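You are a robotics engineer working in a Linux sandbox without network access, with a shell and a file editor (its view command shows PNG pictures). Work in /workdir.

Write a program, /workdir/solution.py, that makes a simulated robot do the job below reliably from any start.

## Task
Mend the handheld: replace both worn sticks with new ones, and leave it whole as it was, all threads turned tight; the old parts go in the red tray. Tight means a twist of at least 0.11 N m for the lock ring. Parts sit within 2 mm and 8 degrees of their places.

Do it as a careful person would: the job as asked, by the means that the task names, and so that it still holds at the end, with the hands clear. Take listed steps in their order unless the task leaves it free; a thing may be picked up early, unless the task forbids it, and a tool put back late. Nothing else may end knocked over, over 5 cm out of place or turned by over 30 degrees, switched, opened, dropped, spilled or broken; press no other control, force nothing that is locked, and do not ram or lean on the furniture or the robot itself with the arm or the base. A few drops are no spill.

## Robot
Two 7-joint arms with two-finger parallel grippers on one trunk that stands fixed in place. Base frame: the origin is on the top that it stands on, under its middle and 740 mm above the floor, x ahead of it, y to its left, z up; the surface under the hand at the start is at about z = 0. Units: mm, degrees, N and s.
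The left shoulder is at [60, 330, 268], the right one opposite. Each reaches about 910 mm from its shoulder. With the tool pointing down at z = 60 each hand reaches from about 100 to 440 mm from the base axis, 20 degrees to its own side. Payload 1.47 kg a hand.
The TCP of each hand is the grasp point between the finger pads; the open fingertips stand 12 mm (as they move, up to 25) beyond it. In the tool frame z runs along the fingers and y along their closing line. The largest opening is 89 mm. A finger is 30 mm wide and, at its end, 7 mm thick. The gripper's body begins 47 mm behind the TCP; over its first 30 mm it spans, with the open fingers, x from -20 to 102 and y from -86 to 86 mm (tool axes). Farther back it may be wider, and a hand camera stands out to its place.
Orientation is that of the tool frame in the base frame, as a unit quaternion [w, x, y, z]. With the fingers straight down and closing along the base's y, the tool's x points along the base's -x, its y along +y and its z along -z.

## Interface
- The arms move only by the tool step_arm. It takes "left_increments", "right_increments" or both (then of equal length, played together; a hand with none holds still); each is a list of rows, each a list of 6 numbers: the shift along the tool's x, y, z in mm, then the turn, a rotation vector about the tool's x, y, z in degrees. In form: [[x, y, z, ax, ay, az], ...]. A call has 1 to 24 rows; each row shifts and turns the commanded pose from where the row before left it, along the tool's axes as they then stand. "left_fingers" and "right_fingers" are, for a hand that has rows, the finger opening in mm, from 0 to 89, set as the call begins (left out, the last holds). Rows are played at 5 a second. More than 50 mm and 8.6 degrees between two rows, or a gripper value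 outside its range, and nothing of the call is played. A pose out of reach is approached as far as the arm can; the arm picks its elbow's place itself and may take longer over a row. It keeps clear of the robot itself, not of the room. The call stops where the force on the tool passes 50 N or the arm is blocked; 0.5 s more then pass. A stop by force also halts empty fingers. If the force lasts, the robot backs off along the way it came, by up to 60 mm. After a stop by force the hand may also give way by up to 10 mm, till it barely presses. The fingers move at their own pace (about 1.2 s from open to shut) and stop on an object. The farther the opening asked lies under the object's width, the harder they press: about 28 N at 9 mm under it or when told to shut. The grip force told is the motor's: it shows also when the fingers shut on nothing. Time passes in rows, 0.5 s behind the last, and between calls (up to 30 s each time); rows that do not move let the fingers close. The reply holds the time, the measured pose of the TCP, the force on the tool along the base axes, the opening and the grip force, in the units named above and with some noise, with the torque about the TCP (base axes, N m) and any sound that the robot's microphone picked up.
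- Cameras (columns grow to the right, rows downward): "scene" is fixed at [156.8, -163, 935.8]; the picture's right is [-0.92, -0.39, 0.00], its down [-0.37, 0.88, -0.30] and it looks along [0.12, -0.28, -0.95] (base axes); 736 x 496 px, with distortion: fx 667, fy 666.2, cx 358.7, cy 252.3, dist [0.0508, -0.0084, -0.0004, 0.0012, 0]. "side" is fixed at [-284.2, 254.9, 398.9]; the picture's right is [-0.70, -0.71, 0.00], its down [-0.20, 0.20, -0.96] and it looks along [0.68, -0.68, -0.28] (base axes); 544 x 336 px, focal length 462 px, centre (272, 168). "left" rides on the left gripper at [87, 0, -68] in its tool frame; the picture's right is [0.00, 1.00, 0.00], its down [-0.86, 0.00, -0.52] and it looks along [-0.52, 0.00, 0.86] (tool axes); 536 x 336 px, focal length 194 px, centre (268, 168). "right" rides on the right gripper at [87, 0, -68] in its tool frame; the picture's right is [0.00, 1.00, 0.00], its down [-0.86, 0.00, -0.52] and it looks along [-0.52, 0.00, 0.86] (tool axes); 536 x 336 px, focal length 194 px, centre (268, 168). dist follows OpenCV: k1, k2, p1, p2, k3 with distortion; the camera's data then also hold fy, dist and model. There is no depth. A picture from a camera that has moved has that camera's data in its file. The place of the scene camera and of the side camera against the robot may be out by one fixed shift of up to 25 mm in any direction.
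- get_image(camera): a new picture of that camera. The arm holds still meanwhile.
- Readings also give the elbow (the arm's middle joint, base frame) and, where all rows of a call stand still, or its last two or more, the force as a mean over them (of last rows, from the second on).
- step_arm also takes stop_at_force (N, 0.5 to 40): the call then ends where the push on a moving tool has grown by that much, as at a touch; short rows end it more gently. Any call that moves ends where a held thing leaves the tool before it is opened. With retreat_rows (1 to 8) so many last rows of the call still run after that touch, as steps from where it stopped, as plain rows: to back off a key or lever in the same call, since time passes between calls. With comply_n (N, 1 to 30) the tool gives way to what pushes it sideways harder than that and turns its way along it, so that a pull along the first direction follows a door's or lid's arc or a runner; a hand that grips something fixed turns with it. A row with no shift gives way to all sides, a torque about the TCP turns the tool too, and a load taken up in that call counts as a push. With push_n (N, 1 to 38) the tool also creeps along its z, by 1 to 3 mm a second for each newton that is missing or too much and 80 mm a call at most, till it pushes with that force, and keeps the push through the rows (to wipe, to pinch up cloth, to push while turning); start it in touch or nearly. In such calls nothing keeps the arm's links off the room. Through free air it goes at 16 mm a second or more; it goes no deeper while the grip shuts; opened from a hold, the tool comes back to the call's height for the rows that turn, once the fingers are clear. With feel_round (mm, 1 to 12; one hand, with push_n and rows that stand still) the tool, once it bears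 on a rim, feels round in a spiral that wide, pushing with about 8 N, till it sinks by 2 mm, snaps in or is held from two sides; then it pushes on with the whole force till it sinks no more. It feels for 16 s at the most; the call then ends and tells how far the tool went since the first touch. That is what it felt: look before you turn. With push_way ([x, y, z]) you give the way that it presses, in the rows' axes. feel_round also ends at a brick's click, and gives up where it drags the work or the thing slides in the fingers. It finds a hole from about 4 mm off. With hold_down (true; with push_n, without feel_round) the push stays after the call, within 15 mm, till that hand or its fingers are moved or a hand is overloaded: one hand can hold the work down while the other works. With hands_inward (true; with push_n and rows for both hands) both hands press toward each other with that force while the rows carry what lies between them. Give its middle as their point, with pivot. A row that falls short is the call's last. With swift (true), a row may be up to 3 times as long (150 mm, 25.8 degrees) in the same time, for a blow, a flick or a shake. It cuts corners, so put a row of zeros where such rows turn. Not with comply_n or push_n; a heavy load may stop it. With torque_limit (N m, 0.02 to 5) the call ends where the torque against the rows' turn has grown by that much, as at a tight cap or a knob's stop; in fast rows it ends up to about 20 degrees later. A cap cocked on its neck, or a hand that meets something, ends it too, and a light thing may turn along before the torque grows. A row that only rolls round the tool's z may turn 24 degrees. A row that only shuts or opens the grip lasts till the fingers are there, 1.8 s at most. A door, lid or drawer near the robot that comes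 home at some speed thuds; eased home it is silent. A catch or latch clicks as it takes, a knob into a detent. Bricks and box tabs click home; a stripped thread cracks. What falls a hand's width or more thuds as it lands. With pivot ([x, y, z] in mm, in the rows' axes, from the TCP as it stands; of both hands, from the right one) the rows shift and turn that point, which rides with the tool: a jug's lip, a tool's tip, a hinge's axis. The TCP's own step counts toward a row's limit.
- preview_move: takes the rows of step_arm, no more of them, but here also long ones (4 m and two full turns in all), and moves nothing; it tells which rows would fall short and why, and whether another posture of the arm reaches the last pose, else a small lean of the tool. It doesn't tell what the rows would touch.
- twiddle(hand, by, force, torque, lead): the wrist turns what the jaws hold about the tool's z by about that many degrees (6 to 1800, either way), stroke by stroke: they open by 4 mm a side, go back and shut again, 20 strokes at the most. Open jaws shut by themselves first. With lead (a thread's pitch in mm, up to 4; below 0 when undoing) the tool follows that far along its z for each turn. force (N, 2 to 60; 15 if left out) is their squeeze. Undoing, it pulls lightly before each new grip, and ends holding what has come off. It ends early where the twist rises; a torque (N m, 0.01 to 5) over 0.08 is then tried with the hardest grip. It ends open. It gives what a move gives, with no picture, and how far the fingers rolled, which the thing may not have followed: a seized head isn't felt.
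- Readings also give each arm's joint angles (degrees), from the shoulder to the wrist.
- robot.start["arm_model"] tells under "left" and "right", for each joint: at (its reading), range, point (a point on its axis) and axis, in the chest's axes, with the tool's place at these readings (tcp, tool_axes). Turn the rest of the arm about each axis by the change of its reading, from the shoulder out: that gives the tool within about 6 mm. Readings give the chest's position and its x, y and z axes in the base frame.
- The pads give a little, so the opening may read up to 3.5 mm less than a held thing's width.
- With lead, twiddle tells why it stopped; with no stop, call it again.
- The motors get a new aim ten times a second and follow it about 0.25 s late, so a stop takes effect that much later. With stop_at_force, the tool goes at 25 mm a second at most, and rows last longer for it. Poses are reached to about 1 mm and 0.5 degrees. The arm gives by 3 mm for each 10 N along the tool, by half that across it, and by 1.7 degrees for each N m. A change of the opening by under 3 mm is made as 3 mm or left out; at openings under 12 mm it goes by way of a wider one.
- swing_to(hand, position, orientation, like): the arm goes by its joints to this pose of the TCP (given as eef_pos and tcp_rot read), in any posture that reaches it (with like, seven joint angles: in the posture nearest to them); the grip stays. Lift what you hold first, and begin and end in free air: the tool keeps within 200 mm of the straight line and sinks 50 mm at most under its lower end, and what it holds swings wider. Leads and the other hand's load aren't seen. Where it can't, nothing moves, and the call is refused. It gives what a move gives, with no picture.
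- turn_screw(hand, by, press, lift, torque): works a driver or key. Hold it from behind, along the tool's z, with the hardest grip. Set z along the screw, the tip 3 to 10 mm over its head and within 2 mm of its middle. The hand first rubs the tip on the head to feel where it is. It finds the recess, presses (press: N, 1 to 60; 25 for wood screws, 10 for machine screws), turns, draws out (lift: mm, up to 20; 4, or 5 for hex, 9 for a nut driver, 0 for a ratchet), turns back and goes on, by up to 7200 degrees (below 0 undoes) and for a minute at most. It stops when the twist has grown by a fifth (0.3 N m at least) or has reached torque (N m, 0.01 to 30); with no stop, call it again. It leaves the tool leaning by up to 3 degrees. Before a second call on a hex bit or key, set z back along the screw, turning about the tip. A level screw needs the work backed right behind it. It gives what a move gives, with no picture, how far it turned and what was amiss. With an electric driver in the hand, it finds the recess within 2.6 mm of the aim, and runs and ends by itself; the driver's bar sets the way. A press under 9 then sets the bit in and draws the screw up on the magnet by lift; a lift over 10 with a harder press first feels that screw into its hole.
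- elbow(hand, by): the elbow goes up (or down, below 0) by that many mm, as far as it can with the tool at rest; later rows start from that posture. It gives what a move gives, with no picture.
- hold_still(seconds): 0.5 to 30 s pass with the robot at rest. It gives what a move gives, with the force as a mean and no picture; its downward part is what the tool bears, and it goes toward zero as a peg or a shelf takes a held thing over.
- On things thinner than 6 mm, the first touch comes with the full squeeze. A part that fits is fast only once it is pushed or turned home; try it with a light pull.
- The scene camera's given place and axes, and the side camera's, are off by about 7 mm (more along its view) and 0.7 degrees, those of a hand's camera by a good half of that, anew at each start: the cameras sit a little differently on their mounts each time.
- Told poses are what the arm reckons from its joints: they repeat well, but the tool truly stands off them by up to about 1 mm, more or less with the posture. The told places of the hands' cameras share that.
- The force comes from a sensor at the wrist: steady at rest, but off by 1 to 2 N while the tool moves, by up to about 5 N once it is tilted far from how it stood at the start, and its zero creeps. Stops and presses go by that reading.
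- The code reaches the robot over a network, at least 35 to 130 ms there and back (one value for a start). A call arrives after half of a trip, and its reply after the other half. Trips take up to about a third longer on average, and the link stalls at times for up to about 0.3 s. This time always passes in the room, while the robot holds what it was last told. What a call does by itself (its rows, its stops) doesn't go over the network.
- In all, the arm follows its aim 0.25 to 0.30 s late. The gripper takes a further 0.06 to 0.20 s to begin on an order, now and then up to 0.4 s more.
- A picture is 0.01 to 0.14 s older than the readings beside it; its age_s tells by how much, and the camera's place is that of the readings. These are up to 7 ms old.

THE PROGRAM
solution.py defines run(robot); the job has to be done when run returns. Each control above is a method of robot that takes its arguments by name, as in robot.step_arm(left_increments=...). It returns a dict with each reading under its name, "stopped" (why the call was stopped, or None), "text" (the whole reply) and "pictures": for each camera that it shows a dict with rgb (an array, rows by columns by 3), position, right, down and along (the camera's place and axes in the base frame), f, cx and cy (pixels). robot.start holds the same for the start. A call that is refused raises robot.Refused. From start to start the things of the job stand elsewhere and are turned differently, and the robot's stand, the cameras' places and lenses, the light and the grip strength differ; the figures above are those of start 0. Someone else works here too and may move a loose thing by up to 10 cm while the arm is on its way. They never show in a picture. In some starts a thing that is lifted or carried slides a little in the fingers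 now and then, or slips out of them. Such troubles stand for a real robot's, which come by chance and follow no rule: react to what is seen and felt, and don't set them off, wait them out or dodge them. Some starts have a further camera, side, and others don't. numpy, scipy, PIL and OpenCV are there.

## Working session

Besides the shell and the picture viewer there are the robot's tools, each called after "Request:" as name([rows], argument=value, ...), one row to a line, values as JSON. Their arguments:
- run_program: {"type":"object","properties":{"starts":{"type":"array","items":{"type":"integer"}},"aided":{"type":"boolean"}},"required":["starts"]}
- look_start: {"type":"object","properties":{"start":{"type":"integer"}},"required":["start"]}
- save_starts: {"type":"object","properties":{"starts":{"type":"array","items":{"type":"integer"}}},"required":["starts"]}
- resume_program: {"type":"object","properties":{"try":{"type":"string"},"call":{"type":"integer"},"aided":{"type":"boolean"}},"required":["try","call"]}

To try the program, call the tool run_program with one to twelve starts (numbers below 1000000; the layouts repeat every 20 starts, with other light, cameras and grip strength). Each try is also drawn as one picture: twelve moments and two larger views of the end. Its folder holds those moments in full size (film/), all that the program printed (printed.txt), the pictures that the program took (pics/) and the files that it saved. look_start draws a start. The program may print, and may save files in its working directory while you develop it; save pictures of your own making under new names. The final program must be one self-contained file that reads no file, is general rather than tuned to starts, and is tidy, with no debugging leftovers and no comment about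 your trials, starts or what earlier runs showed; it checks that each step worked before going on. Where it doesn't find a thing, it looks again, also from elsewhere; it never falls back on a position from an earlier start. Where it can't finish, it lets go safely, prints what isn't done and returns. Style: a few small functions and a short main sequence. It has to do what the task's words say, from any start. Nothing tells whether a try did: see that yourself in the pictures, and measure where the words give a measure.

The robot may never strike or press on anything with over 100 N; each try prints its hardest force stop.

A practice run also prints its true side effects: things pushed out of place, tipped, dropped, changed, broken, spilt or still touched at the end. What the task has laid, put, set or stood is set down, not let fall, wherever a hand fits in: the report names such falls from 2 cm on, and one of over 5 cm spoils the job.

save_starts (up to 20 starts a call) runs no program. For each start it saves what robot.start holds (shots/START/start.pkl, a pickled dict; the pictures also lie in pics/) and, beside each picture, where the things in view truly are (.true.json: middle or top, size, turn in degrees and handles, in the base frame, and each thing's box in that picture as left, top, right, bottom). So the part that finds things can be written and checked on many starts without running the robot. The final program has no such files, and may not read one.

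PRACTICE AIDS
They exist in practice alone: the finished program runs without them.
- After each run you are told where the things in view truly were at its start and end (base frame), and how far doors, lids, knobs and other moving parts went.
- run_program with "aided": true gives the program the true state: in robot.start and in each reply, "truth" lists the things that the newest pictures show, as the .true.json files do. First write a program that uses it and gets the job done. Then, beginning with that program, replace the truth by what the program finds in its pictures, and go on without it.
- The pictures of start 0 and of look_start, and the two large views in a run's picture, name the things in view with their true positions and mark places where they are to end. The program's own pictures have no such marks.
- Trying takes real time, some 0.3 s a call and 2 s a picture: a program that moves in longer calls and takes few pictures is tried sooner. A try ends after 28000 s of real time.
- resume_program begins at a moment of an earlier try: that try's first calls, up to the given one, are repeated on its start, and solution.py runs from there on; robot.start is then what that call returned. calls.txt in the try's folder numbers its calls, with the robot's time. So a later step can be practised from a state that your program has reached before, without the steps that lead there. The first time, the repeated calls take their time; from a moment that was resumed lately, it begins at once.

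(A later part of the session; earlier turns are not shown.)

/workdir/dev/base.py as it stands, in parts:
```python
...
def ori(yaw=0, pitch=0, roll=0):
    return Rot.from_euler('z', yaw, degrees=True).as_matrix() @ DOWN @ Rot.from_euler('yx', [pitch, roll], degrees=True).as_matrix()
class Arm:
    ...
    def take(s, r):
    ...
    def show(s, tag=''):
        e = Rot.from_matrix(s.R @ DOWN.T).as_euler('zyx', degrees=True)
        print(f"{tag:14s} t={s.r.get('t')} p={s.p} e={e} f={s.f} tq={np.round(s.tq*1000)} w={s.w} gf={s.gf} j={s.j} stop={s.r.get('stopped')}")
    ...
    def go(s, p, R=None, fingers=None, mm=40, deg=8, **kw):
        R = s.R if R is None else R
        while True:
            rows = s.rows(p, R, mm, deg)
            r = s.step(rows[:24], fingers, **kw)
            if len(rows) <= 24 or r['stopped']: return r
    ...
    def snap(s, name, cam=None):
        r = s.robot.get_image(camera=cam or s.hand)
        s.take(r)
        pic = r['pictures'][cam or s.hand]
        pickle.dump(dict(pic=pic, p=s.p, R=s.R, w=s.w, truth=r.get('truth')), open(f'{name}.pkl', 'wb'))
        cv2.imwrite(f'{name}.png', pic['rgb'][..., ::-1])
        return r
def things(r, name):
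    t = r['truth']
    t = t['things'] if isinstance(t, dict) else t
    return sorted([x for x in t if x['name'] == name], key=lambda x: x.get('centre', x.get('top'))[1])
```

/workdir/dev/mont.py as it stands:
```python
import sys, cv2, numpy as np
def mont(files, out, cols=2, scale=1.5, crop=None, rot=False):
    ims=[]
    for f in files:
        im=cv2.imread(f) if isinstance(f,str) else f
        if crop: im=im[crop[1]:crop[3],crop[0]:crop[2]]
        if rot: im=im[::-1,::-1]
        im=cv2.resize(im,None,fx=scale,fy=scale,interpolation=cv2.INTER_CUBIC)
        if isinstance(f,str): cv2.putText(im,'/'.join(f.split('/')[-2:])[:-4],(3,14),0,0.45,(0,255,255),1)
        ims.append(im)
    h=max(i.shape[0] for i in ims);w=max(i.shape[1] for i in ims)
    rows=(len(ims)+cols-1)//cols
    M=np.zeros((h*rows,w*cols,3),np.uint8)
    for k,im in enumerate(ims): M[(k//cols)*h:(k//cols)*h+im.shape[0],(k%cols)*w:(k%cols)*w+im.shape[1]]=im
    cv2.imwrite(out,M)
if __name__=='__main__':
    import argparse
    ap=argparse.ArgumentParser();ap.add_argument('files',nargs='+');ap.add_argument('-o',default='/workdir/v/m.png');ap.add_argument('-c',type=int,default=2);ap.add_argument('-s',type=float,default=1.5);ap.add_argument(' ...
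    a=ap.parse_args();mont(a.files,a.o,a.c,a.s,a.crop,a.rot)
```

View /workdir/v/a.png

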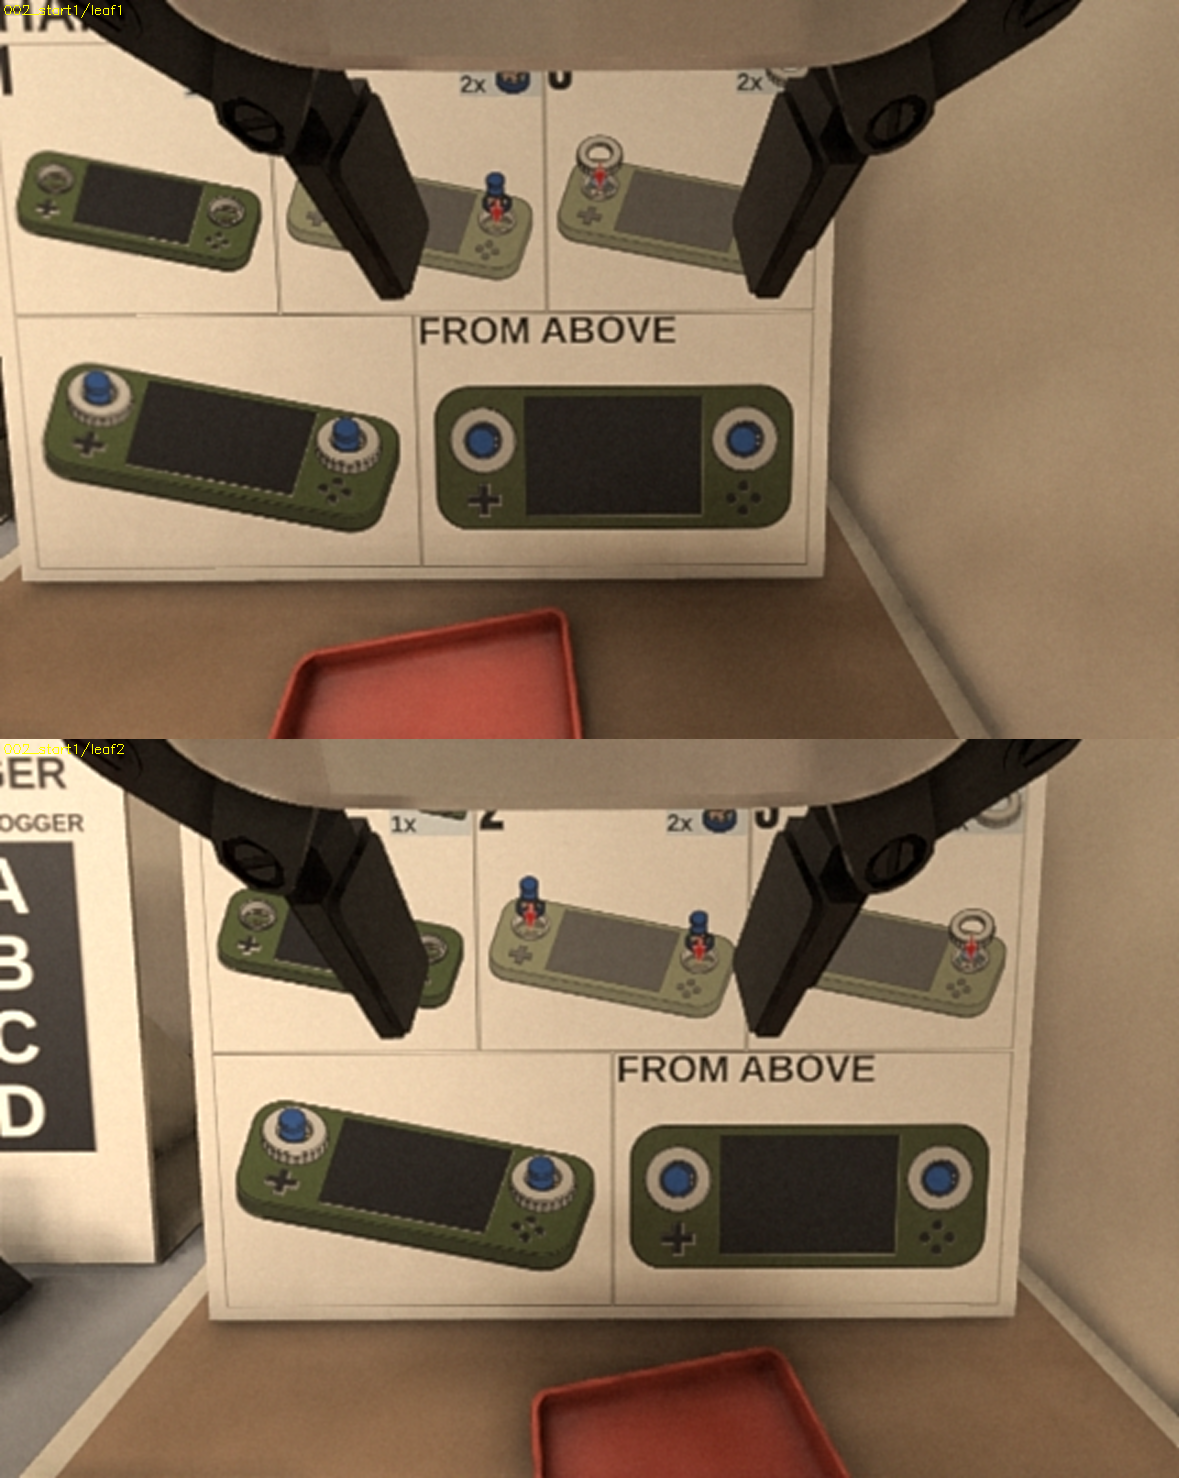

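View /workdir/v/b.png

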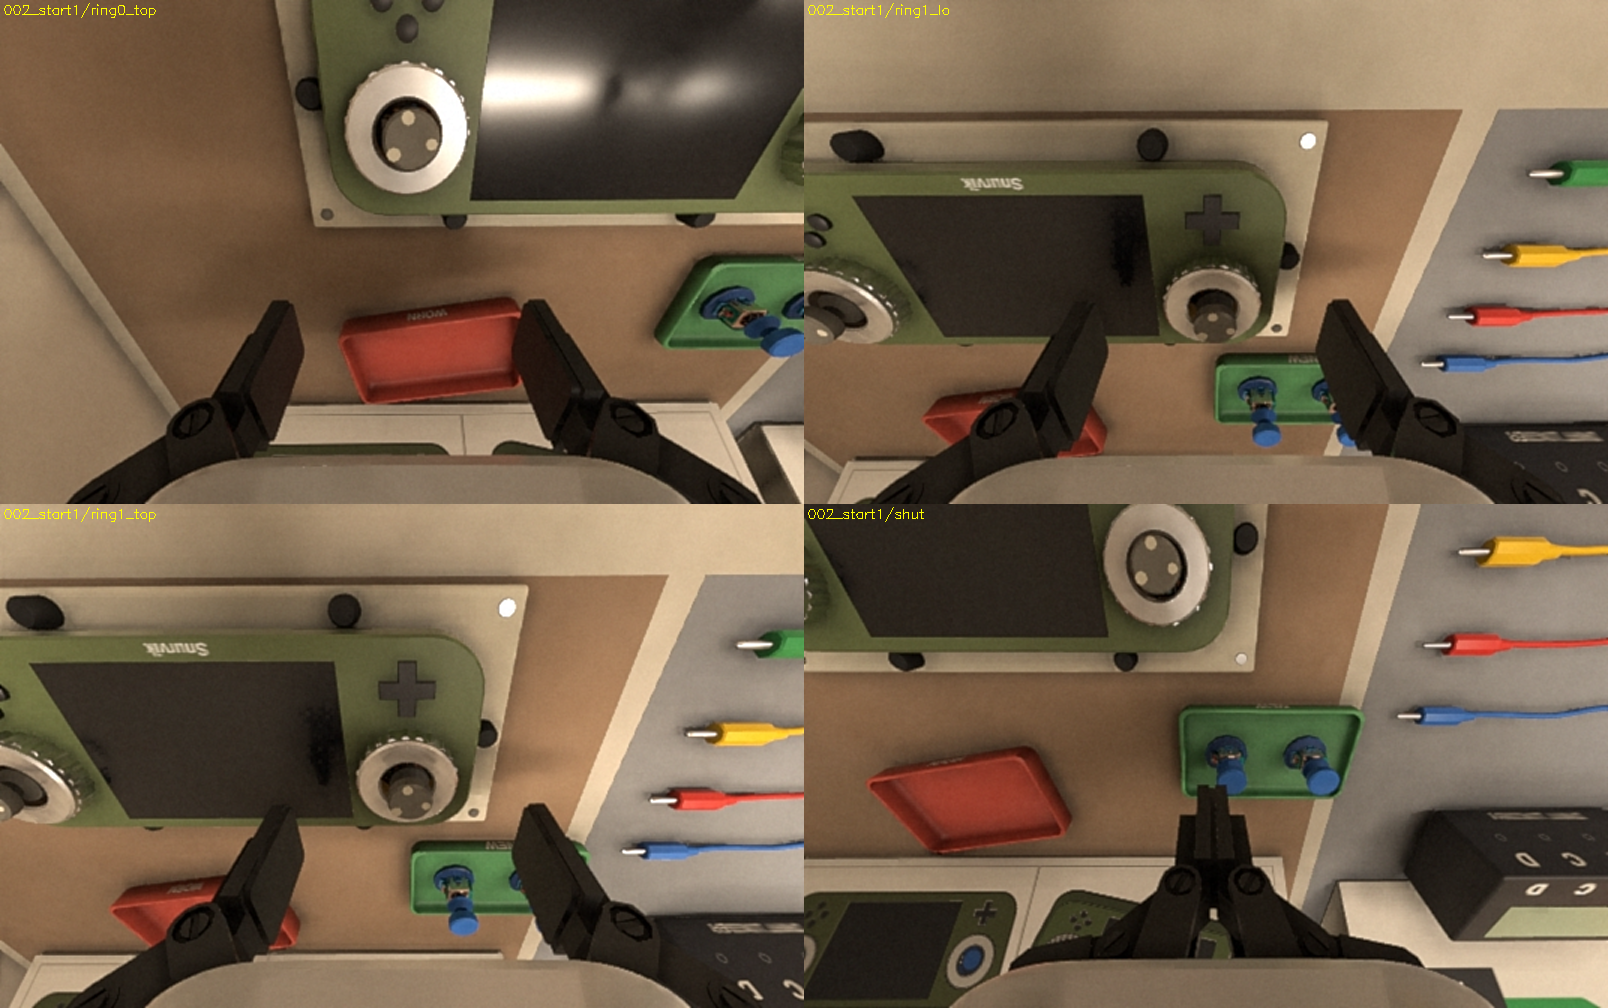

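```bash
cd /workdir; cat > dev/e2.py <<'EOF'
def run(robot):
    a = Arm(robot)
    rings = [np.array(t['centre']) for t in things(robot.start, 'lock ring')]
    l = Arm(robot, 'left')
    l.go([330, 250, 330]); l.show('left')
    for c in rings:
      for yaw in [0, 45, 90, 135, 180, -135, -90, -45]:
        R = ori(yaw)
        p1 = np.array([c[0], c[1], 150.]); 
        d = a.R.T @ (p1 - a.p); rv = np.degrees(Rot.from_matrix(a.R.T @ R).as_rotvec())
        rows = [[*d, *rv], [0, 0, 110, 0, 0, 0]]
        try:
            r = robot.preview_move(right_increments=[[float(x) for x in q] for q in rows])
            print(c, yaw, r['text'], list(r.keys()) if yaw == 0 else '')
        except robot.Refused as e:
            print('refused', e)
EOF
cat dev/base.py dev/e2.py > solution.py
```

```text
(no output)
```

Request:
run_program(starts=[11,13], aided=true)

```text
start 11: the program ran to its end; ended at 4 s after 17 calls; force stops 0; side effects: none; picture: runs/003_start11/film.png
truly, at the start (base frame, mm): new stick middle [295.0, -164.0, 22.0], turned -86.0 degrees; new stick middle [299.0, -218.0, 22.0], turned -86.0 degrees; lock ring middle [192.0, -221.0, 33.0], turned -90.0 degrees; lock ring middle [192.0, -389.0, 33.0], turned -90.0 degrees; worn stick middle [190.0, -221.0, 32.0], turned -90.0 degrees; worn stick middle [190.0, -389.0, 32.0], turned -90.0 degrees; red tray top [301.0, -410.0, 4.0], turned -90.0 degrees; leaflet middle [464.0, -340.0, 133.0], turned -88.0 degrees; wiring chart middle [536.0, 135.0, 133.0], turned -90.0 degrees; drift logger middle [388.0, 52.0, 33.0], turned -90.0 degrees; stick jig middle [388.0, 218.0, 45.0], turned -90.0 degrees; blue plug middle [270.0, -55.0, 6.0], turned -180.0 degrees; red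 plug middle [227.0, -55.0, 6.0], turned -180.0 degrees; green tray middle [299.0, -191.0, 6.0], turned -86.0 degrees; red tray middle [301.0, -410.0, 9.0], turned -90.0 degrees; yellow plug middle [184.0, -55.0, 6.0], turned -180.0 degrees
truly, at the end (base frame, mm): new stick middle [295.0, -164.0, 22.0], turned -86.0 degrees; new stick middle [299.0, -218.0, 22.0], turned -86.0 degrees; lock ring middle [192.0, -221.0, 33.0], turned -90.0 degrees; lock ring middle [192.0, -389.0, 33.0], turned -90.0 degrees; worn stick middle [190.0, -221.0, 32.0], turned -90.0 degrees; worn stick middle [190.0, -389.0, 32.0], turned -90.0 degrees; red tray top [301.0, -410.0, 4.0], turned -90.0 degrees; leaflet middle [464.0, -340.0, 133.0], turned -88.0 degrees; stick jig middle [388.0, 218.0, 45.0], turned -90.0 degrees; wiring chart middle [536.0, 135.0, 133.0], turned -90.0 degrees; drift logger middle [388.0, 52.0, 33.0], turned -90.0 degrees; red tray middle [301.0, -410.0, 9.0], turned -90.0 degrees; green tray middle [299.0, -191.0, 6.0], turned -86.0 degrees; blue plug middle [270.0, -55.0, 6.0], turned -180.0 degrees
.0] degrees about the base axes) 
[ 192. -389.   33.] 90 right hand would fall short: row 1, 2 (row 1: joint 2, 7 at its end (1 is at the shoulder); short by 124.0 mm and 28.0 degrees; no clear posture reaches the last pose from here; it does with the tool turned by [0.0, 15.0, 0.0] degrees about the base axes) 
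[ 192. -389.   33.] 135 right hand would fall short: row 1, 2 (row 1: joint 2, 7 at its end (1 is at the shoulder); short by 201.0 mm and 67.0 degrees; another posture of the arm reaches the last pose) 
[ 192. -389.   33.] 180 right hand would fall short: row 2 (row 2: joint 2, 4 at its end (1 is at the shoulder); short by 50.0 mm and 0.0 degrees; another posture of the arm reaches the last pose) 
[ 192. -389.   33.] -135 right hand would fall short: row 2 (row 2: the arm would meet the robot's body; short by 107.0 mm and 0.0 degrees; no clear posture reaches the last pose from here; it does with the tool turned by [11.0, 11.0, 0.0] degrees about the base axes) 
[ 192. -389.   33.] -90 right hand would fall short: row 2 (row 2: joint 2, 4 at its end (1 is at the shoulder); short by 50.0 mm and 0.0 degrees; no clear posture reaches the last pose from here; it does with the tool turned by [0.0, 15.0, 0.0] degrees about the base axes) 
[ 192. -389.   33.] -45 right hand would fall short: row 1, 2 (row 1: the arm would meet the robot's body; short by 34.0 mm and 4.0 degrees; no clear posture reaches the last pose from here; it does with the tool turned by [0.0, 15.0, 0.0] degrees about the base axes) 
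[ 192. -221.   33.] 0 every row is in reach ['stopped', 'text', 'every row is in reach', 'truth', 'pictures']
[ 192. -221.   33.] 45 right hand would fall short: row 1, 2 (row 1: the arm would meet the robot's body; short by 23.0 mm and 3.0 degrees; no clear posture reaches the last pose from here; it does with the tool turned by [-15.0, 0.0, 0.0] degrees about the base axes) 
[ 192. -221.   33.] 90 right hand would fall short: row 2 (row 2: joint 2, 7 at its end (1 is at the shoulder); short by 50.0 mm and 0.0 degrees; another posture of the arm reaches the last pose) 
[ 192. -221.   33.] 135 right hand would fall short: row 1, 2 (row 1: joint 2, 7 at its end (1 is at the shoulder); short by 144.0 mm and 47.0 degrees; another posture of the arm reaches the last pose) 
[ 192. -221.   33.] 180 every row is in reach 
[ 192. -221.   33.] -135 every row is in reach 
[ 192. -221.   33.] -90 every row is in reach 
[ 192. -221.   33.] -45 every row is in reach

start 13: the program ran to its end; ended at 4 s after 17 calls; force stops 0; side effects: none; picture: runs/003_start13/film.png
truly, at the start (base frame, mm): new stick middle [305.0, -76.0, 22.0], turned -93.0 degrees; new stick middle [302.0, -130.0, 22.0], turned -93.0 degrees; lock ring middle [192.0, -121.0, 33.0], turned -90.0 degrees; lock ring middle [192.0, -289.0, 33.0], turned -90.0 degrees; worn stick middle [190.0, -121.0, 32.0], turned -90.0 degrees; worn stick middle [190.0, -289.0, 32.0], turned -90.0 degrees; red tray top [289.0, -251.0, 4.0], turned -80.0 degrees; leaflet middle [475.0, -247.0, 133.0], turned -86.0 degrees; drift logger middle [388.0, 152.0, 33.0], turned -90.0 degrees; red tray middle [289.0, -251.0, 9.0], turned -80.0 degrees; wiring chart middle [536.0, 235.0, 133.0],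 turned -90.0 degrees; green tray middle [305.0, -103.0, 6.0], turned -93.0 degrees; blue plug middle [270.0, 45.0, 6.0], turned -180.0 degrees; red plug middle [227.0, 45.0, 6.0], turned -180.0 degrees; handheld middle [180.0, -205.0, 20.0], turned -90.0 degrees; yellow plug middle [184.0, 45.0, 6.0], turned -180.0 degrees
truly, at the end (base frame, mm): new stick middle [305.0, -76.0, 22.0], turned -93.0 degrees; new stick middle [302.0, -130.0, 22.0], turned -93.0 degrees; lock ring middle [192.0, -121.0, 33.0], turned -90.0 degrees; lock ring middle [192.0, -289.0, 33.0], turned -90.0 degrees; worn stick middle [190.0, -121.0, 32.0], turned -90.0 degrees; worn stick middle [190.0, -289.0, 32.0], turned -90.0 degrees; red tray top [289.0, -251.0, 4.0], turned -80.0 degrees; leaflet middle [475.0, -247.0, 133.0], turned -86.0 degrees; stick jig middle [388.0, 318.0, 45.0], turned -90.0 degrees; red tray middle [289.0, -251.0, 9.0], turned -80.0 degrees; drift logger middle [388.0, 152.0, 33.0], turned -90.0 degrees; wiring chart middle [536.0, 235.0, 133.0], turned -90.0 degrees; green tray middle [305.0, -103.0, 6.0], turned -93.0 degrees; handheld middle [180.0, -205.0, 20.0], turned -90.0 degrees; blue plug middle [270.0, 45.0, 6.0], turned -180.0 degrees; red plug middle [227.0, 45.0, 6.0], turned -180.0 degrees
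ose from here; it does with the tool turned by [-21.0, 21.0, 0.0] degrees about the base axes) 
[ 192. -289.   33.] 135 right hand would fall short: row 2 (row 2: the arm would meet the robot's body; short by 98.0 mm and 0.0 degrees; no clear posture reaches the last pose from here; it does with the tool turned by [-11.0, 11.0, 0.0] degrees about the base axes) 
[ 192. -289.   33.] 180 right hand would fall short: row 2 (row 2: joint 2, 4 at its end (1 is at the shoulder); short by 62.0 mm and 0.0 degrees; another posture of the arm reaches the last pose) 
[ 192. -289.   33.] -135 right hand would fall short: row 1, 2 (row 1: joint 2, 7 at its end (1 is at the shoulder); short by 136.0 mm and 67.0 degrees; another posture of the arm reaches the last pose) 
[ 192. -289.   33.] -90 right hand would fall short: row 1, 2 (row 1: the arm would meet the robot's body; short by 99.0 mm and 33.0 degrees; no clear posture reaches the last pose from here; it does with the tool turned by [-11.0, 11.0, 0.0] degrees about the base axes) 
[ 192. -289.   33.] -45 right hand would fall short: row 1, 2 (row 1: the arm would meet the robot's body; short by 94.0 mm and 16.0 degrees; no clear posture reaches the last pose from here; it does with the tool turned by [-11.0, 11.0, 0.0] degrees about the base axes) 
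[ 192. -121.   33.] 0 right hand would fall short: row 2 (row 2: joint 2, 7 at its end (1 is at the shoulder); short by 72.0 mm and 0.0 degrees; another posture of the arm reaches the last pose) ['stopped', 'text', 'right hand would fall short', 'truth', 'pictures']
[ 192. -121.   33.] 45 right hand would fall short: row 2 (row 2: the arm would meet the robot's body; short by 12.0 mm and 0.0 degrees; another posture of the arm reaches the last pose) 
[ 192. -121.   33.] 90 every row is in reach 
[ 192. -121.   33.] 135 every row is in reach 
[ 192. -121.   33.] 180 every row is in reach 
[ 192. -121.   33.] -135 right hand would fall short: row 1, 2 (row 1: joint 2, 7 at its end (1 is at the shoulder); short by 203.0 mm and 80.0 degrees; another posture of the arm reaches the last pose) 
[ 192. -121.   33.] -90 right hand would fall short: row 1, 2 (row 1: the arm would meet the robot's body; short by 176.0 mm and 46.0 degrees; another posture of the arm reaches the last pose) 
[ 192. -121.   33.] -45 right hand would fall short: row 1, 2 (row 1: the arm would meet the robot's body; short by 175.0 mm and 23.0 degrees; another posture of the arm reaches the last pose)
```

```bash
cd /workdir; cut -c1-300 runs/003_start11/printed.txt | head -4;  cut -c1-300 runs/003_start13/printed.txt | head -4; python3 dev/mont.py shots/11/pics/000_scene.png shots/13/pics/000_scene.png shots/11/pics/000_side.png shots/13/pics/000_side.png shots/11/pics/000_right.png shots/13/pics/000_right.png -s 1.1 -o v/a.png
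```

```text
left           t=2.4 p=[329.1 250.2 330.1] e=[-0.11 -0.11 -0.  ] f=[0.  0.  0.2] tq=[  0. -20.   0.] w=88.8 gf=0.2 j=[  21.2  -39.    -3.2  133.8   -2.    85.1 -161.2] stop=None
[ 192. -389.   33.] 0 right hand would fall short: row 1, 2 (row 1: the arm would meet the robot's body; short by 44.0 mm and 0.0 degrees; no clear posture reaches the last pose from here; it does with the tool turned by [11.0, 11.0, 0.0] degrees about the base axes) ['stopped', 'text', 'right hand 
[ 192. -389.   33.] 45 right hand would fall short: row 1, 2 (row 1: joint 2, 7 at its end (1 is at the shoulder); short by 23.0 mm and 3.0 degrees; no clear posture reaches the last pose from here; it does with the tool turned by [0.0, 15.0, 0.0] degrees about the base axes) 
[ 192. -389.   33.] 90 right hand would fall short: row 1, 2 (row 1: joint 2, 7 at its end (1 is at the shoulder); short by 124.0 mm and 28.0 degrees; no clear posture reaches the last pose from here; it does with the tool turned by [0.0, 15.0, 0.0] degrees about the base axes) 
left           t=2.4 p=[329.8 249.8 329.6] e=[ 0.    0.   -0.11] f=[ 0.3 -0.2  0.1] tq=[30. 40.  0.] w=88.8 gf=0.0 j=[  27.3  -39.2   -7.4  133.8   -4.6   85.2 -158.1] stop=None
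[ 192. -289.   33.] 0 right hand would fall short: row 1, 2 (row 1: the arm would meet the robot's body; short by 69.0 mm and 0.0 degrees; no clear posture reaches the last pose from here; it does with the tool turned by [-30.0, 0.0, 0.0] degrees about the base axes) ['stopped', 'text', 'right hand 
[ 192. -289.   33.] 45 right hand would fall short: row 1, 2 (row 1: the arm would meet the robot's body; short by 11.0 mm and 2.0 degrees; no clear posture reaches the last pose from here; it does with the tool turned by [0.0, 15.0, 0.0] degrees about the base axes) 
[ 192. -289.   33.] 90 right hand would fall short: row 1, 2 (row 1: the arm would meet the robot's body; short by 4.0 mm and 1.0 degrees; no clear posture reaches the last pose from here; it does with the tool turned by [-21.0, 21.0, 0.0] degrees about the base axes) 
```

View /workdir/v/a.png

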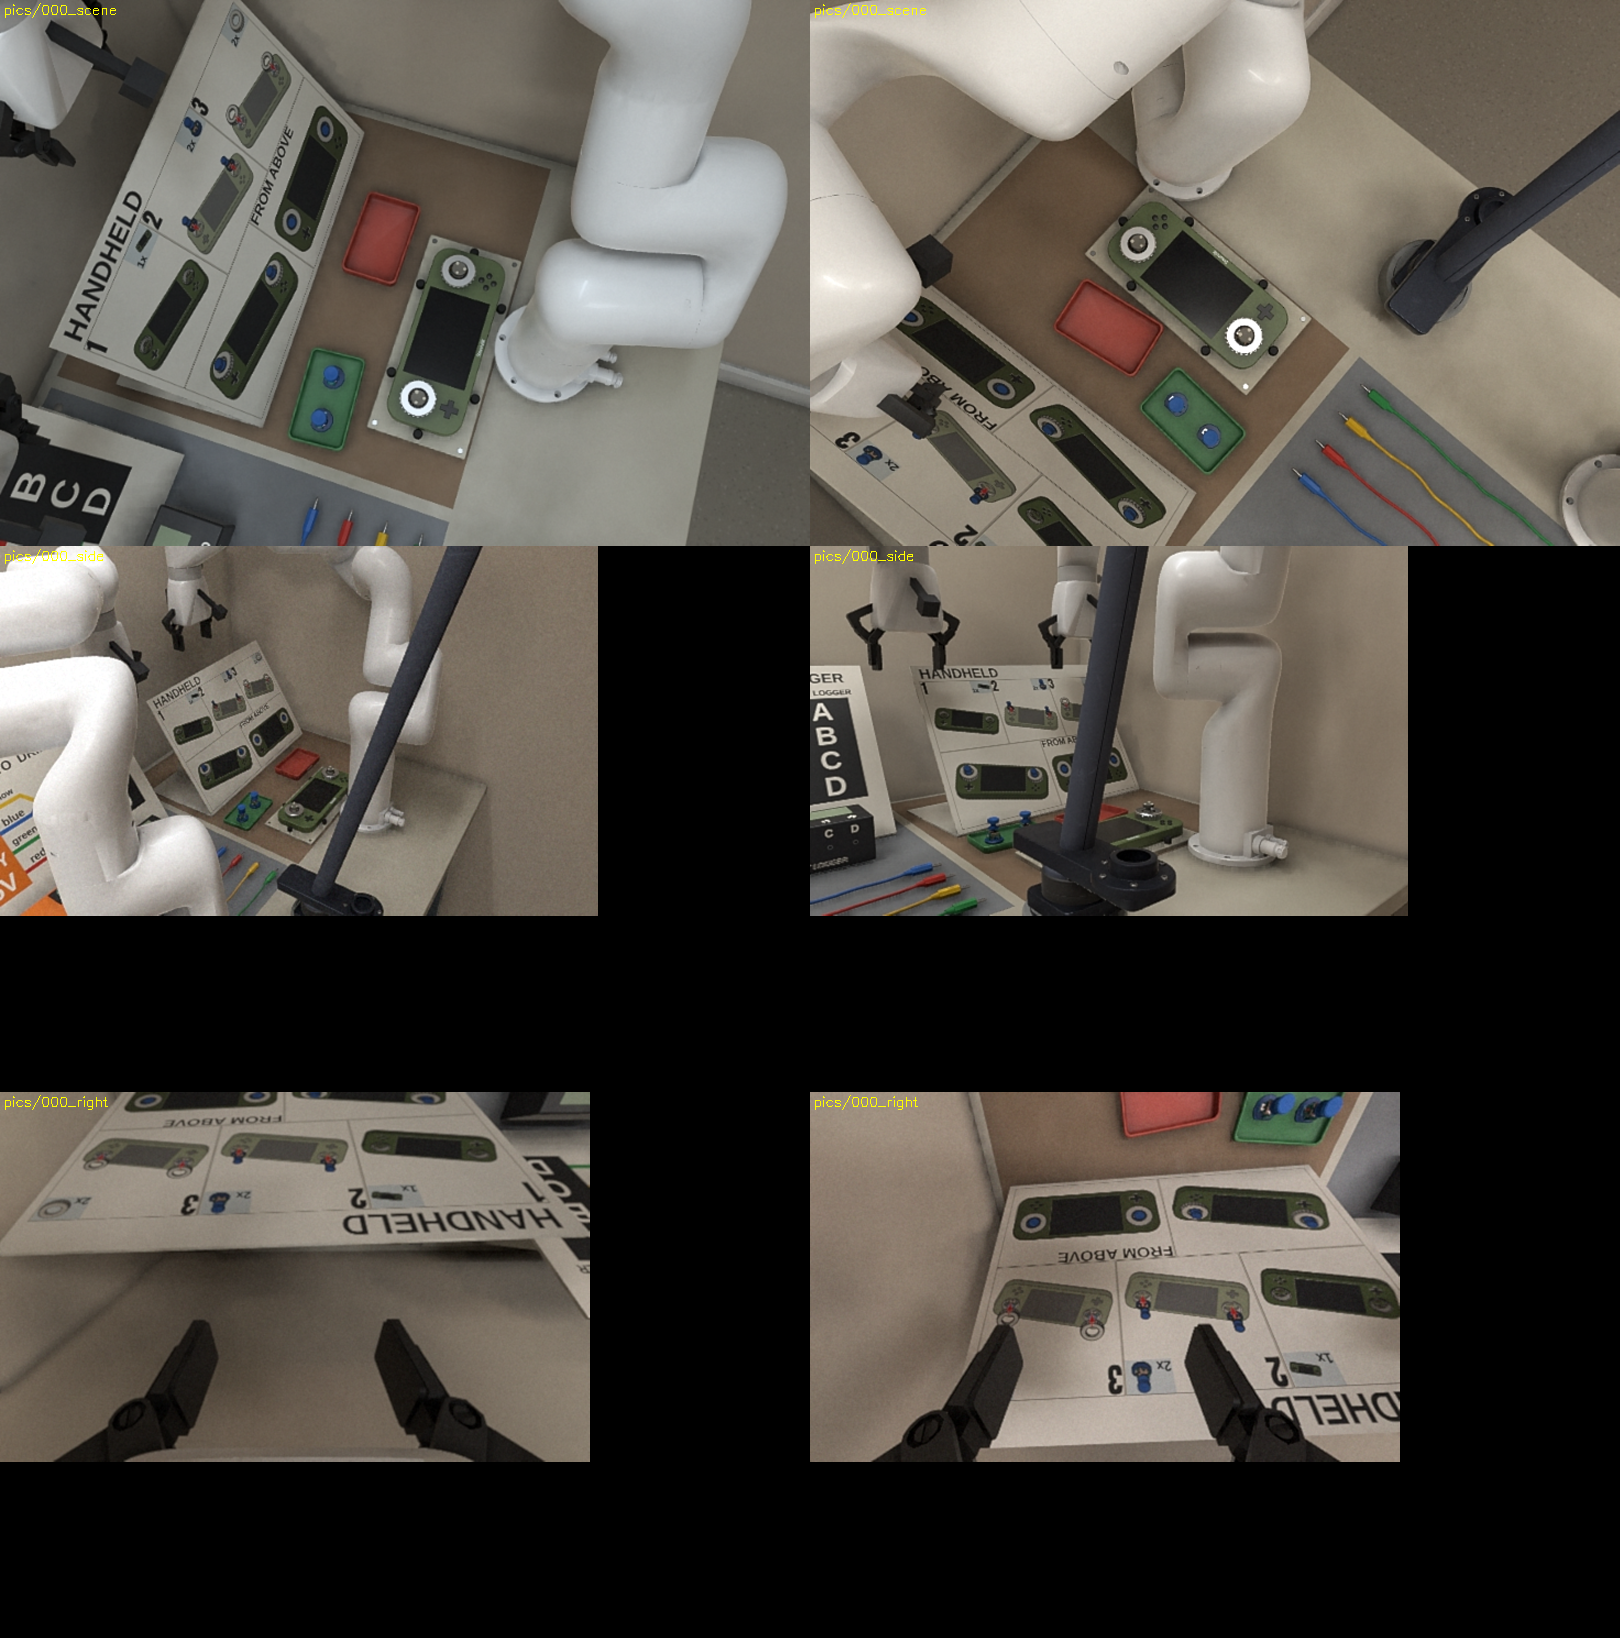

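```bash
cd /workdir; cat > dev/kin.py <<'EOF'
import numpy as np, pickle
from scipy.spatial.transform import Rotation as Rot
np.set_printoptions(precision=1, suppress=True, linewidth=200)
DOWN = np.diag([-1.0, 1.0, -1.0])
def ori(yaw=0, pitch=0, roll=0):
    return Rot.from_euler('z', yaw, degrees=True).as_matrix() @ DOWN @ Rot.from_euler('yx', [pitch, roll], degrees=True).as_matrix()
def rodr(a, t):
    K = np.array([[0,-a[2],a[1]],[a[2],0,-a[0]],[-a[1],a[0],0]])
    return np.eye(3)+np.sin(t)*K+(1-np.cos(t))*K@K
class Model:
    def __init__(s, start, hand):
        m = start['arm_model'][hand]
        s.at=np.array(m['at']); s.rng=np.array(m['range']); c=np.array(start['chest position'])
        s.pt=np.array(m['point'])+c; s.ax=np.array(m['axis']); s.ax/=np.linalg.norm(s.ax,axis=1)[:,None]
        s.tcp=np.array(m['tcp'])+c; s.T=np.array(m['tool_axes']).T
    def fk(s,q):
        R=np.eye(3); t=np.zeros(3); P=[];A=[]
        for i in range(7):
            P.append(R@s.pt[i]+t); A.append(R@s.ax[i])
            Ri=rodr(s.ax[i],np.radians(q[i]-s.at[i]))
            t=t+R@(s.pt[i]-Ri@s.pt[i]); R=R@Ri
        return R@s.tcp+t, R@s.T, np.array(P), np.array(A)
    def ik(s,p,R,q,n=100):
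        q=np.array(q,float)
        for _ in range(n):
            x,T,P,A=s.fk(q)
            e=np.r_[p-x,200*Rot.from_matrix(R@T.T).as_rotvec()]
            if np.linalg.norm(e)<0.05: return q
            J=np.vstack([np.cross(A,x-P).T,200*A.T])
            d=np.degrees(J.T@np.linalg.solve(J@J.T+25*np.eye(6),e))
            d*=min(1,25/np.abs(d).max())
            q=np.clip(q+d,s.rng[:,0],s.rng[:,1])
        return None
if __name__=='__main__':
    st=pickle.load(open('shots/11/start.pkl','rb'))
    for h in ['right','left']:
        M=Model(st,h)
        x,T,P,A=M.fk(np.zeros(7)); print(h,x,T,P,A,sep='\n')
EOF
python3 dev/kin.py
```

```text
right
[ -40.9 -330.1 1150.2]
[[-1.  0.  0.]
 [-0. -1.  0.]
 [ 0.  0.  1.]]
[[  60.1 -330.1  267.9]
 [  60.1 -330.1  267.9]
 [  60.1 -330.1  561. ]
 [ 112.6 -330.1  560.9]
 [  35.  -330.2  903.3]
 [  35.  -330.2  903.3]
 [ -41.  -330.2 1000.4]]
[[ 0.  0.  1.]
 [-0.  1.  0.]
 [-0. -0.  1.]
 [-0.  1.  0.]
 [-0. -0.  1.]
 [-0.  1.  0.]
 [ 0.  0.  1.]]
left
[ -41.   330.  1150.3]
[[-1. -0. -0.]
 [ 0. -1.  0.]
 [-0.  0.  1.]]
[[  60.1  329.9  267.9]
 [  60.1  329.9  267.9]
 [  60.1  329.9  560.9]
 [ 112.6  329.9  561. ]
 [  35.1  329.9  903.5]
 [  35.1  329.9  903.5]
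 [ -40.9  330.  1000.5]]
[[ 0.  0. -1.]
 [ 0.  1.  0.]
 [ 0.  0. -1.]
 [ 0.  1. -0.]
 [-0. -0. -1.]
 [-0.  1. -0.]
 [ 0. -0. -1.]]
```

```bash
cd /workdir; cat > dev/k1.py <<'EOF'
import sys; sys.path.insert(0,'dev')
from kin import *
st=pickle.load(open('shots/11/start.pkl','rb'))
M=Model(st,'right'); M.rng[6]=[-720,720]
rg=np.random.default_rng(0)
for tgt in [(192,-389,36),(242,-339,36)]:
    print(tgt)
    sols=[]
    for k in range(400):
        q=M.ik(np.array(tgt,float),ori(180),rg.uniform(M.rng[:,0],M.rng[:,1])*[1,1,1,1,1,1,.2])
        if q is None: continue
        q[6]=(q[6]+180)%360-180
        x,T,P,A=M.fk(q)
        if any(np.abs(q-s[0]).max()<30 for s in sols): continue
        sols.append((q,P))
    for q,P in sorted(sols,key=lambda s:(s[0][5]>0,s[0][1]>0,s[1][3][2])):
        mg=np.minimum(q-M.rng[:,0],M.rng[:,1]-q)[:6]
        print(q,'elbow',P[3],'wrist',P[4],'margin',mg.min().round(),mg.argmin()+1)
EOF
python3 dev/k1.py
```

```text
(192, -389, 36)
[-125.6  -84.3   82.4  177.2  -97.9  -84.7   57.2] elbow [ 271.6 -123.8  303.8] wrist [ 150.9 -452.9  282.8] margin 4.0 4
[  75.8  -72.8  -78.7  176.7  102.3  -73.5 -107.6] elbow [  42.1 -611.   364.6] wrist [ 215.1 -316.6  282.8] margin 4.0 4
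[-112.7  -38.3   65.9  172.7 -121.8  -41.8   77.3] elbow [ 167.8 -196.3  511. ] wrist [ 175.4 -463.1  282.8] margin 8.0 4
[ -89.8  -16.6   51.7  166.7 -150.2  -26.9  113.6] elbow [ 101.  -277.4  557.9] wrist [ 222.5 -458.6  282.8] margin 14.0 4
[  27.7  -12.1  -42.3  165.3  160.5  -25.  -176.2] elbow [  55.9 -372.2  562.5] wrist [ 267.9 -383.9  282.8] margin 15.0 5
[ 16.2 -10.1 -33.6 164.7 166.4 -24.3 175.5] elbow [  60.4 -360.3  564. ] wrist [ 267.8 -395.   282.8] margin 9.0 5
[ -53.2   -8.9   24.6  164.4 -170.9  -24.   142.8] elbow [  78.7 -318.5  564.7] wrist [ 252.6 -435.   282.8] margin 4.0 5
[ 53.5  94.8 -94.4 177.5 -94.2 -95.   56. ] elbow [ 276.1 -126.4  247.3] wrist [ 149.5 -452.   282.8] margin 0.0 6
[-101.6   94.8   94.4  177.5   94.2  -95.  -104.1] elbow [  52.6 -626.9  247.3] wrist [ 210.6 -315.3  282.8] margin 0.0 6
[  68.9   35.7 -115.3  172.2 -124.2  -39.6   80. ] elbow [ 159.4 -204.6  518.9] wrist [ 178.9 -463.9  282.8] margin 9.0 4
[-142.    15.1  130.6  166.2  153.4  -26.2 -166.2] elbow [  50.6 -388.   559.7] wrist [ 265.9 -370.9  282.8] margin 15.0 4
[ 102.5   12.4 -136.5  165.4 -159.5  -25.1  126.6] elbow [  89.7 -296.9  562.2] wrist [ 237.4 -450.   282.8] margin 15.0 5
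[-163.3   10.1  146.   164.7  166.2  -24.3  175.7] elbow [  60.3 -360.6  564. ] wrist [ 267.9 -394.8  282.8] margin 9.0 5
[175.    8.3 163.8 164.3 174.3 -23.8 164.2] elbow [  66.5 -345.3  565.1] wrist [ 265.2 -409.8  282.8] margin 0.0 1
(242, -339, 36)
[-107.4  -94.4   86.2  169.6  -92.9  -95.    83. ] elbow [197.5 -66.7 249. ] wrist [ 232.8 -414.5  282.8] margin 0.0 6
[101.8 -94.4 -86.2 169.6  93.  -95.  -88.6] elbow [ 171.  -605.6  249. ] wrist [ 240.3 -263.1  282.8] margin 0.0 6
[ -94.8  -23.6   75.4  162.2 -134.2  -32.7  118.4] elbow [ 119.5 -229.5  541.6] wrist [ 278.2 -405.9  282.8] margin 19.0 4
[  69.5   -4.4  -68.3  157.1  170.2  -24.8 -169.9] elbow [ 104.6 -350.2  561.5] wrist [ 316.9 -325.6  282.8] margin 5.0 5
[ -67.3   -3.2   61.8  157.  -173.3  -24.7  168.3] elbow [ 106.  -320.2  561.8] wrist [ 316.5 -354.4  282.8] margin 2.0 5
[ 72.6  94.4 -93.8 169.6 -93.  -95.   83. ] elbow [197.5 -66.7 248.9] wrist [ 232.8 -414.5  282.8] margin 0.0 6
[-78.2  94.4  93.8 169.6  93.  -95.  -88.6] elbow [ 171.  -605.6  249. ] wrist [ 240.3 -263.1  282.8] margin 0.0 6
[-81.3  63.   98.9 168.3 104.4 -65.3 -94. ] elbow [ 150.4 -576.6  408.2] wrist [ 247.3 -263.2  282.8] margin 13.0 4
[  76.9   55.  -100.3  167.7 -108.2  -58.    91.2] elbow [ 163.5 -113.3  443.6] wrist [ 243.7 -415.   282.8] margin 13.0 4
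[ -88.8   29.   104.3  163.5  127.6  -36.4 -116.4] elbow [ 113.5 -459.9  530.4] wrist [ 275.8 -271.   282.8] margin 17.0 4
[  87.    19.5 -104.7  161.  -140.2  -30.3  125.7] elbow [ 115.3 -247.6  548.5] wrist [ 286.4 -400.8  282.8] margin 20.0 4
[ 105.7    4.3 -112.3  157.1 -170.6  -24.8  164.7] elbow [ 106.3 -315.2  561.5] wrist [ 315.4 -359.   282.8] margin 4.0 5
[ -50.4 -116.    93.1  179.4   93.4  116.   -49.7] elbow [-66.5 -94.7 136.9] wrist [ 192.9 -281.1  282.8] margin 0.0 2
[  44.8 -116.   -93.1  179.4  -93.4  116.    44.1] elbow [ -88.9 -552.   137. ] wrist [ 187.5 -391.9  282.8] margin 0.0 2
[-48.5 -83.   80.8 179.7  80.8  83.1 -48.2] elbow [-93.2 -78.8 311.7] wrist [ 191.4 -282.4  282.8] margin 1.0 4
[ 38.4 -66.7 -72.6 180.6 -72.9  66.6  39. ] elbow [-115.  -532.6  398.1] wrist [ 183.  -386.8  282.8] margin 0.0 4
[-135.3  118.    86.2  179.4  -94.2  118.    44. ] elbow [ -86.  -548.   127.3] wrist [ 187.4 -391.8  282.8] margin 0.0 2
[130.4  90.1 -96.4 179.5  83.6  90.1 -49.1] elbow [-90.2 -73.3 273.3] wrist [ 192.3 -281.6  282.8] margin 1.0 4
```

```bash
cd /workdir; cat > dev/k2.py <<'EOF'
import sys; sys.path.insert(0,'dev')
from kin import *
st=pickle.load(open('shots/11/start.pkl','rb'))
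M=Model(st,'right'); M.rng[6]=[-720,720]
def ikfix(p,R,q5,q):
    r=M.rng.copy(); M.rng[4]=[q5,q5]; q=np.array(q,float); q[4]=q5
    out=M.ik(np.array(p,float),R,q,n=2000); M.rng=r; return out
for tgt in [(300,-300,250),(300,-250,200),(192,-389,50),(192,-289,50),(192,-289,120),(192,-121,50),(292,-389,50),(292,-121,50),(418,-424,50),(347,-33,50),(439,-156,50)]:
  for q5 in [-160,-140,-120]:
    q=ikfix(tgt,ori(-90),q5,[-89.8,-16.6,51.7,166.7,-150.2,-26.9,23])
    if q is None: print(tgt,q5,None); continue
    x,T,P,A=M.fk(q)
    print(tgt,q,'elbow',P[3],'wrist',P[4])
EOF
python3 dev/k2.py
```

```text
(300, -300, 250) [ -56.8  -26.5   46.1  130.4 -160.   -69.9   68.9] elbow [  38.  -227.3  546.3] wrist [ 370.9 -327.3  496.8]
(300, -300, 250) [ -87.8  -52.    54.2  134.4 -140.   -84.2   37.8] elbow [  94.6 -116.7  472.5] wrist [ 346.7 -359.9  496.8]
(300, -300, 250) -120 None
(300, -250, 200) [ -49.4  -21.6   54.   134.1 -160.   -60.6   82.5] elbow [  40.7 -242.3  551.6] wrist [ 375.4 -259.9  446.8]
(300, -250, 200) [ -73.2  -43.9   61.8  137.5 -140.   -72.    55.5] elbow [  50.8 -139.2  496. ] wrist [ 362.7 -293.   446.8]
(300, -250, 200) -120 None
(192, -389, 50) [ -71.7  -15.7   37.6  165.1 -160.   -29.    37.2] elbow [  78.1 -282.5  561.2] wrist [ 237.9 -449.5  296.8]
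(192, -389, 50) [ -97.   -27.2   54.   168.4 -140.   -35.2    9.4] elbow [ 115.2 -229.5  542.5] wrist [ 204.4 -463.9  296.8]
(192, -389, 50) [-113.8  -48.5   65.2  173.  -120.   -51.7  -15.8] elbow [ 186.4 -162.   478.5] wrist [ 171.4 -462.1  296.8]
(192, -289, 50) [ -28.2  -16.8   35.   166.3 -160.   -29.1   78. ] elbow [  35.8 -282.9  560.8] wrist [ 266.4 -304.7  296.8]
(192, -289, 50) [ -54.3  -28.3   52.   169.7 -140.   -35.5   49.8] elbow [  29.2 -216.5  541.2] wrist [ 250.  -338.   296.8]
(192, -289, 50) [ -72.1  -49.9   64.   174.4 -120.   -52.6   24.3] elbow [  40.5 -116.4  474.1] wrist [ 223.3 -358.2  296.8]
(192, -289, 120) [ -25.8  -32.5   28.5  162.6 -160.   -48.4   75.2] elbow [ -35.5 -256.1  539.9] wrist [ 265.5 -308.4  366.8]
(192, -289, 120) [ -59.3  -51.7   46.   166.7 -140.   -61.5   41.6] elbow [ -13.3 -132.4  477.9] wrist [ 242.4 -345.8  366.8]
(192, -289, 120) -120 None
(192, -121, 50) [ -66.2  -11.6  117.1  144.6 -160.   -31.7  124.1] elbow [  69.6 -235.8  550. ] wrist [255.  -78.3 296.8]
(192, -121, 50) [ -52.3  -22.8   96.8  147.4 -140.   -36.8  101.1] elbow [  28.4 -203.9  535.6] wrist [ 266.6 -106.3  296.8]
(192, -121, 50) [ -49.   -41.3   88.   151.3 -120.   -49.6   80.1] elbow [ -26.4 -150.9  489.2] wrist [ 266.9 -134.   296.8]
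(292, -389, 50) [-132.9  -11.   111.6  146.2 -160.   -31.3   51.8] elbow [ 146.8 -308.4  551.8] wrist [ 351.8 -435.9  296.8]
(292, -389, 50) [-121.4  -22.4   93.7  149.1 -140.   -36.4   28.6] elbow [ 164.6 -259.2  537.4] wrist [ 328.4 -455.7  296.8]
(292, -389, 50) [-119.4  -41.1   86.3  153.  -120.   -49.3    7.2] elbow [ 199.1 -190.2  490.8] wrist [ 301.6 -464.3  296.8]
(292, -121, 50) [-106.5  -19.   142.   130.6 -160.   -35.9  110.6] elbow [ 129.2 -210.4  531.5] wrist [363.2 -94.2 296.8]
(292, -121, 50) [ -86.6  -28.   115.8  133.2 -140.   -41.1   89.8] elbow [  98.  -169.9  515.9] wrist [ 368.  -121.3  296.8]
(292, -121, 50) [ -76.3  -44.8   99.3  136.9 -120.   -53.4   70.8] elbow [  60.1 -111.3  469.7] wrist [ 363.8 -145.9  296.8]
(418, -424, 50) [-172.   -26.9  150.4  117.1 -160.   -40.8   55.7] elbow [ 235.4 -331.6  508.4] wrist [ 480.8 -466.7  296.8]
(418, -424, 50) [-153.9  -34.7  125.5  119.6 -140.   -46.1   36.8] elbow [ 251.1 -284.1  491.5] wrist [ 463.6 -484.8  296.8]
(418, -424, 50) [-141.9  -49.9  106.2  122.9 -120.   -58.    19.9] elbow [ 275.  -225.7  445.4] wrist [ 443.9 -495.4  296.8]
(347, -33, 50) [-115.3  -33.4  153.8  106.  -160.   -45.2  118. ] elbow [ 166.7 -158.7  486.6] wrist [414.1   2.7 296.8]
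(347, -33, 50) [ -99.2  -40.4  130.1  108.4 -140.   -50.5  100.6] elbow [ 134.1 -123.5  469. ] wrist [421.7 -18.9 296.8]
(347, -33, 50) [ -87.4  -54.3  110.   111.5 -120.   -61.9   85.3] elbow [ 98.  -79.7 424.2] wrist [422.8 -39.2 296.8]
(439, -156, 50) [-137.   -34.   154.1  104.9 -160.   -45.6   96.8] elbow [ 224.1 -208.3  484.4] wrist [ 514.5 -146.9  296.8]
(439, -156, 50) [-121.   -41.   130.5  107.3 -140.   -50.9   79.6] elbow [ 206.5 -163.9  466.7] wrist [ 513.8 -169.6  296.8]
(439, -156, 50) [-109.3  -54.7  110.3  110.4 -120.   -62.2   64.4] elbow [ 189.  -110.6  422.2] wrist [ 507.6 -188.8  296.8]
```

```bash
cd /workdir; cat >> dev/base.py <<'EOF'
def rodr(a, t):
    K = np.array([[0,-a[2],a[1]],[a[2],0,-a[0]],[-a[1],a[0],0]])
    return np.eye(3)+np.sin(t)*K+(1-np.cos(t))*K@K
def quat(R):
    q = Rot.from_matrix(R).as_quat(); return [float(q[3]), *map(float, q[:3])]
def swing(a, p, R, like=None):
    kw = {} if like is None else dict(like=[float(x) for x in like])
    return a.take(a.robot.swing_to(hand=a.hand, position=[float(x) for x in p], orientation=quat(R), **kw))
def brief(r):
    return ' | '.join(l for l in r['text'].split('\n') if not l.startswith(('left_', 'right_', 'chest', 't:')))
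EOF
cat > dev/e3.py <<'EOF'
def run(robot):
    a = Arm(robot)
    rings = [np.array(t['centre']) for t in things(robot.start, 'lock ring')]
    l = Arm(robot, 'left')
    l.go([330, 250, 340]); l.show('left')
    try:
        r = swing(a, [300, -280, 230], ori(0), [-70, -35, 55, 135, -150, -70, -35]); a.show('flip'); print(brief(r))
    except robot.Refused as e:
        print('refused', e); return
    a.snap('ov'); a.snap('sc0', 'scene')
    a.go([300, -280, 180], ori(-90)); a.show('y-90'); a.snap('ov90')
    for i, c in enumerate(rings):
        a.go([c[0] + 40, c[1], 130], ori(-90), fingers=60); a.show('pre')
        a.go([c[0] + 40, c[1], 130], ori(-175)); a.show('pre'); a.snap(f'ring{i}_hi')
        a.go([c[0], c[1], 100], ori(-175)); a.show('pre')
        r = a.go([c[0], c[1], 55]); a.show('low'); print(brief(r)); a.snap(f'ring{i}_lo'); a.snap(f'sc{i}_lo', 'side')
        for sg in (1, -1):
            r = robot.preview_move(right_increments=[[0, 0, 0, 0, 0, 10 * sg]] * 24); print(sg, r['text'])
        a.go([c[0] + 40, c[1], 130])
        a.go([c[0] + 40, c[1], 130], ori(-90)); a.show('back')
EOF
cat dev/base.py dev/e3.py > solution.py
```

```text
(no output)
```

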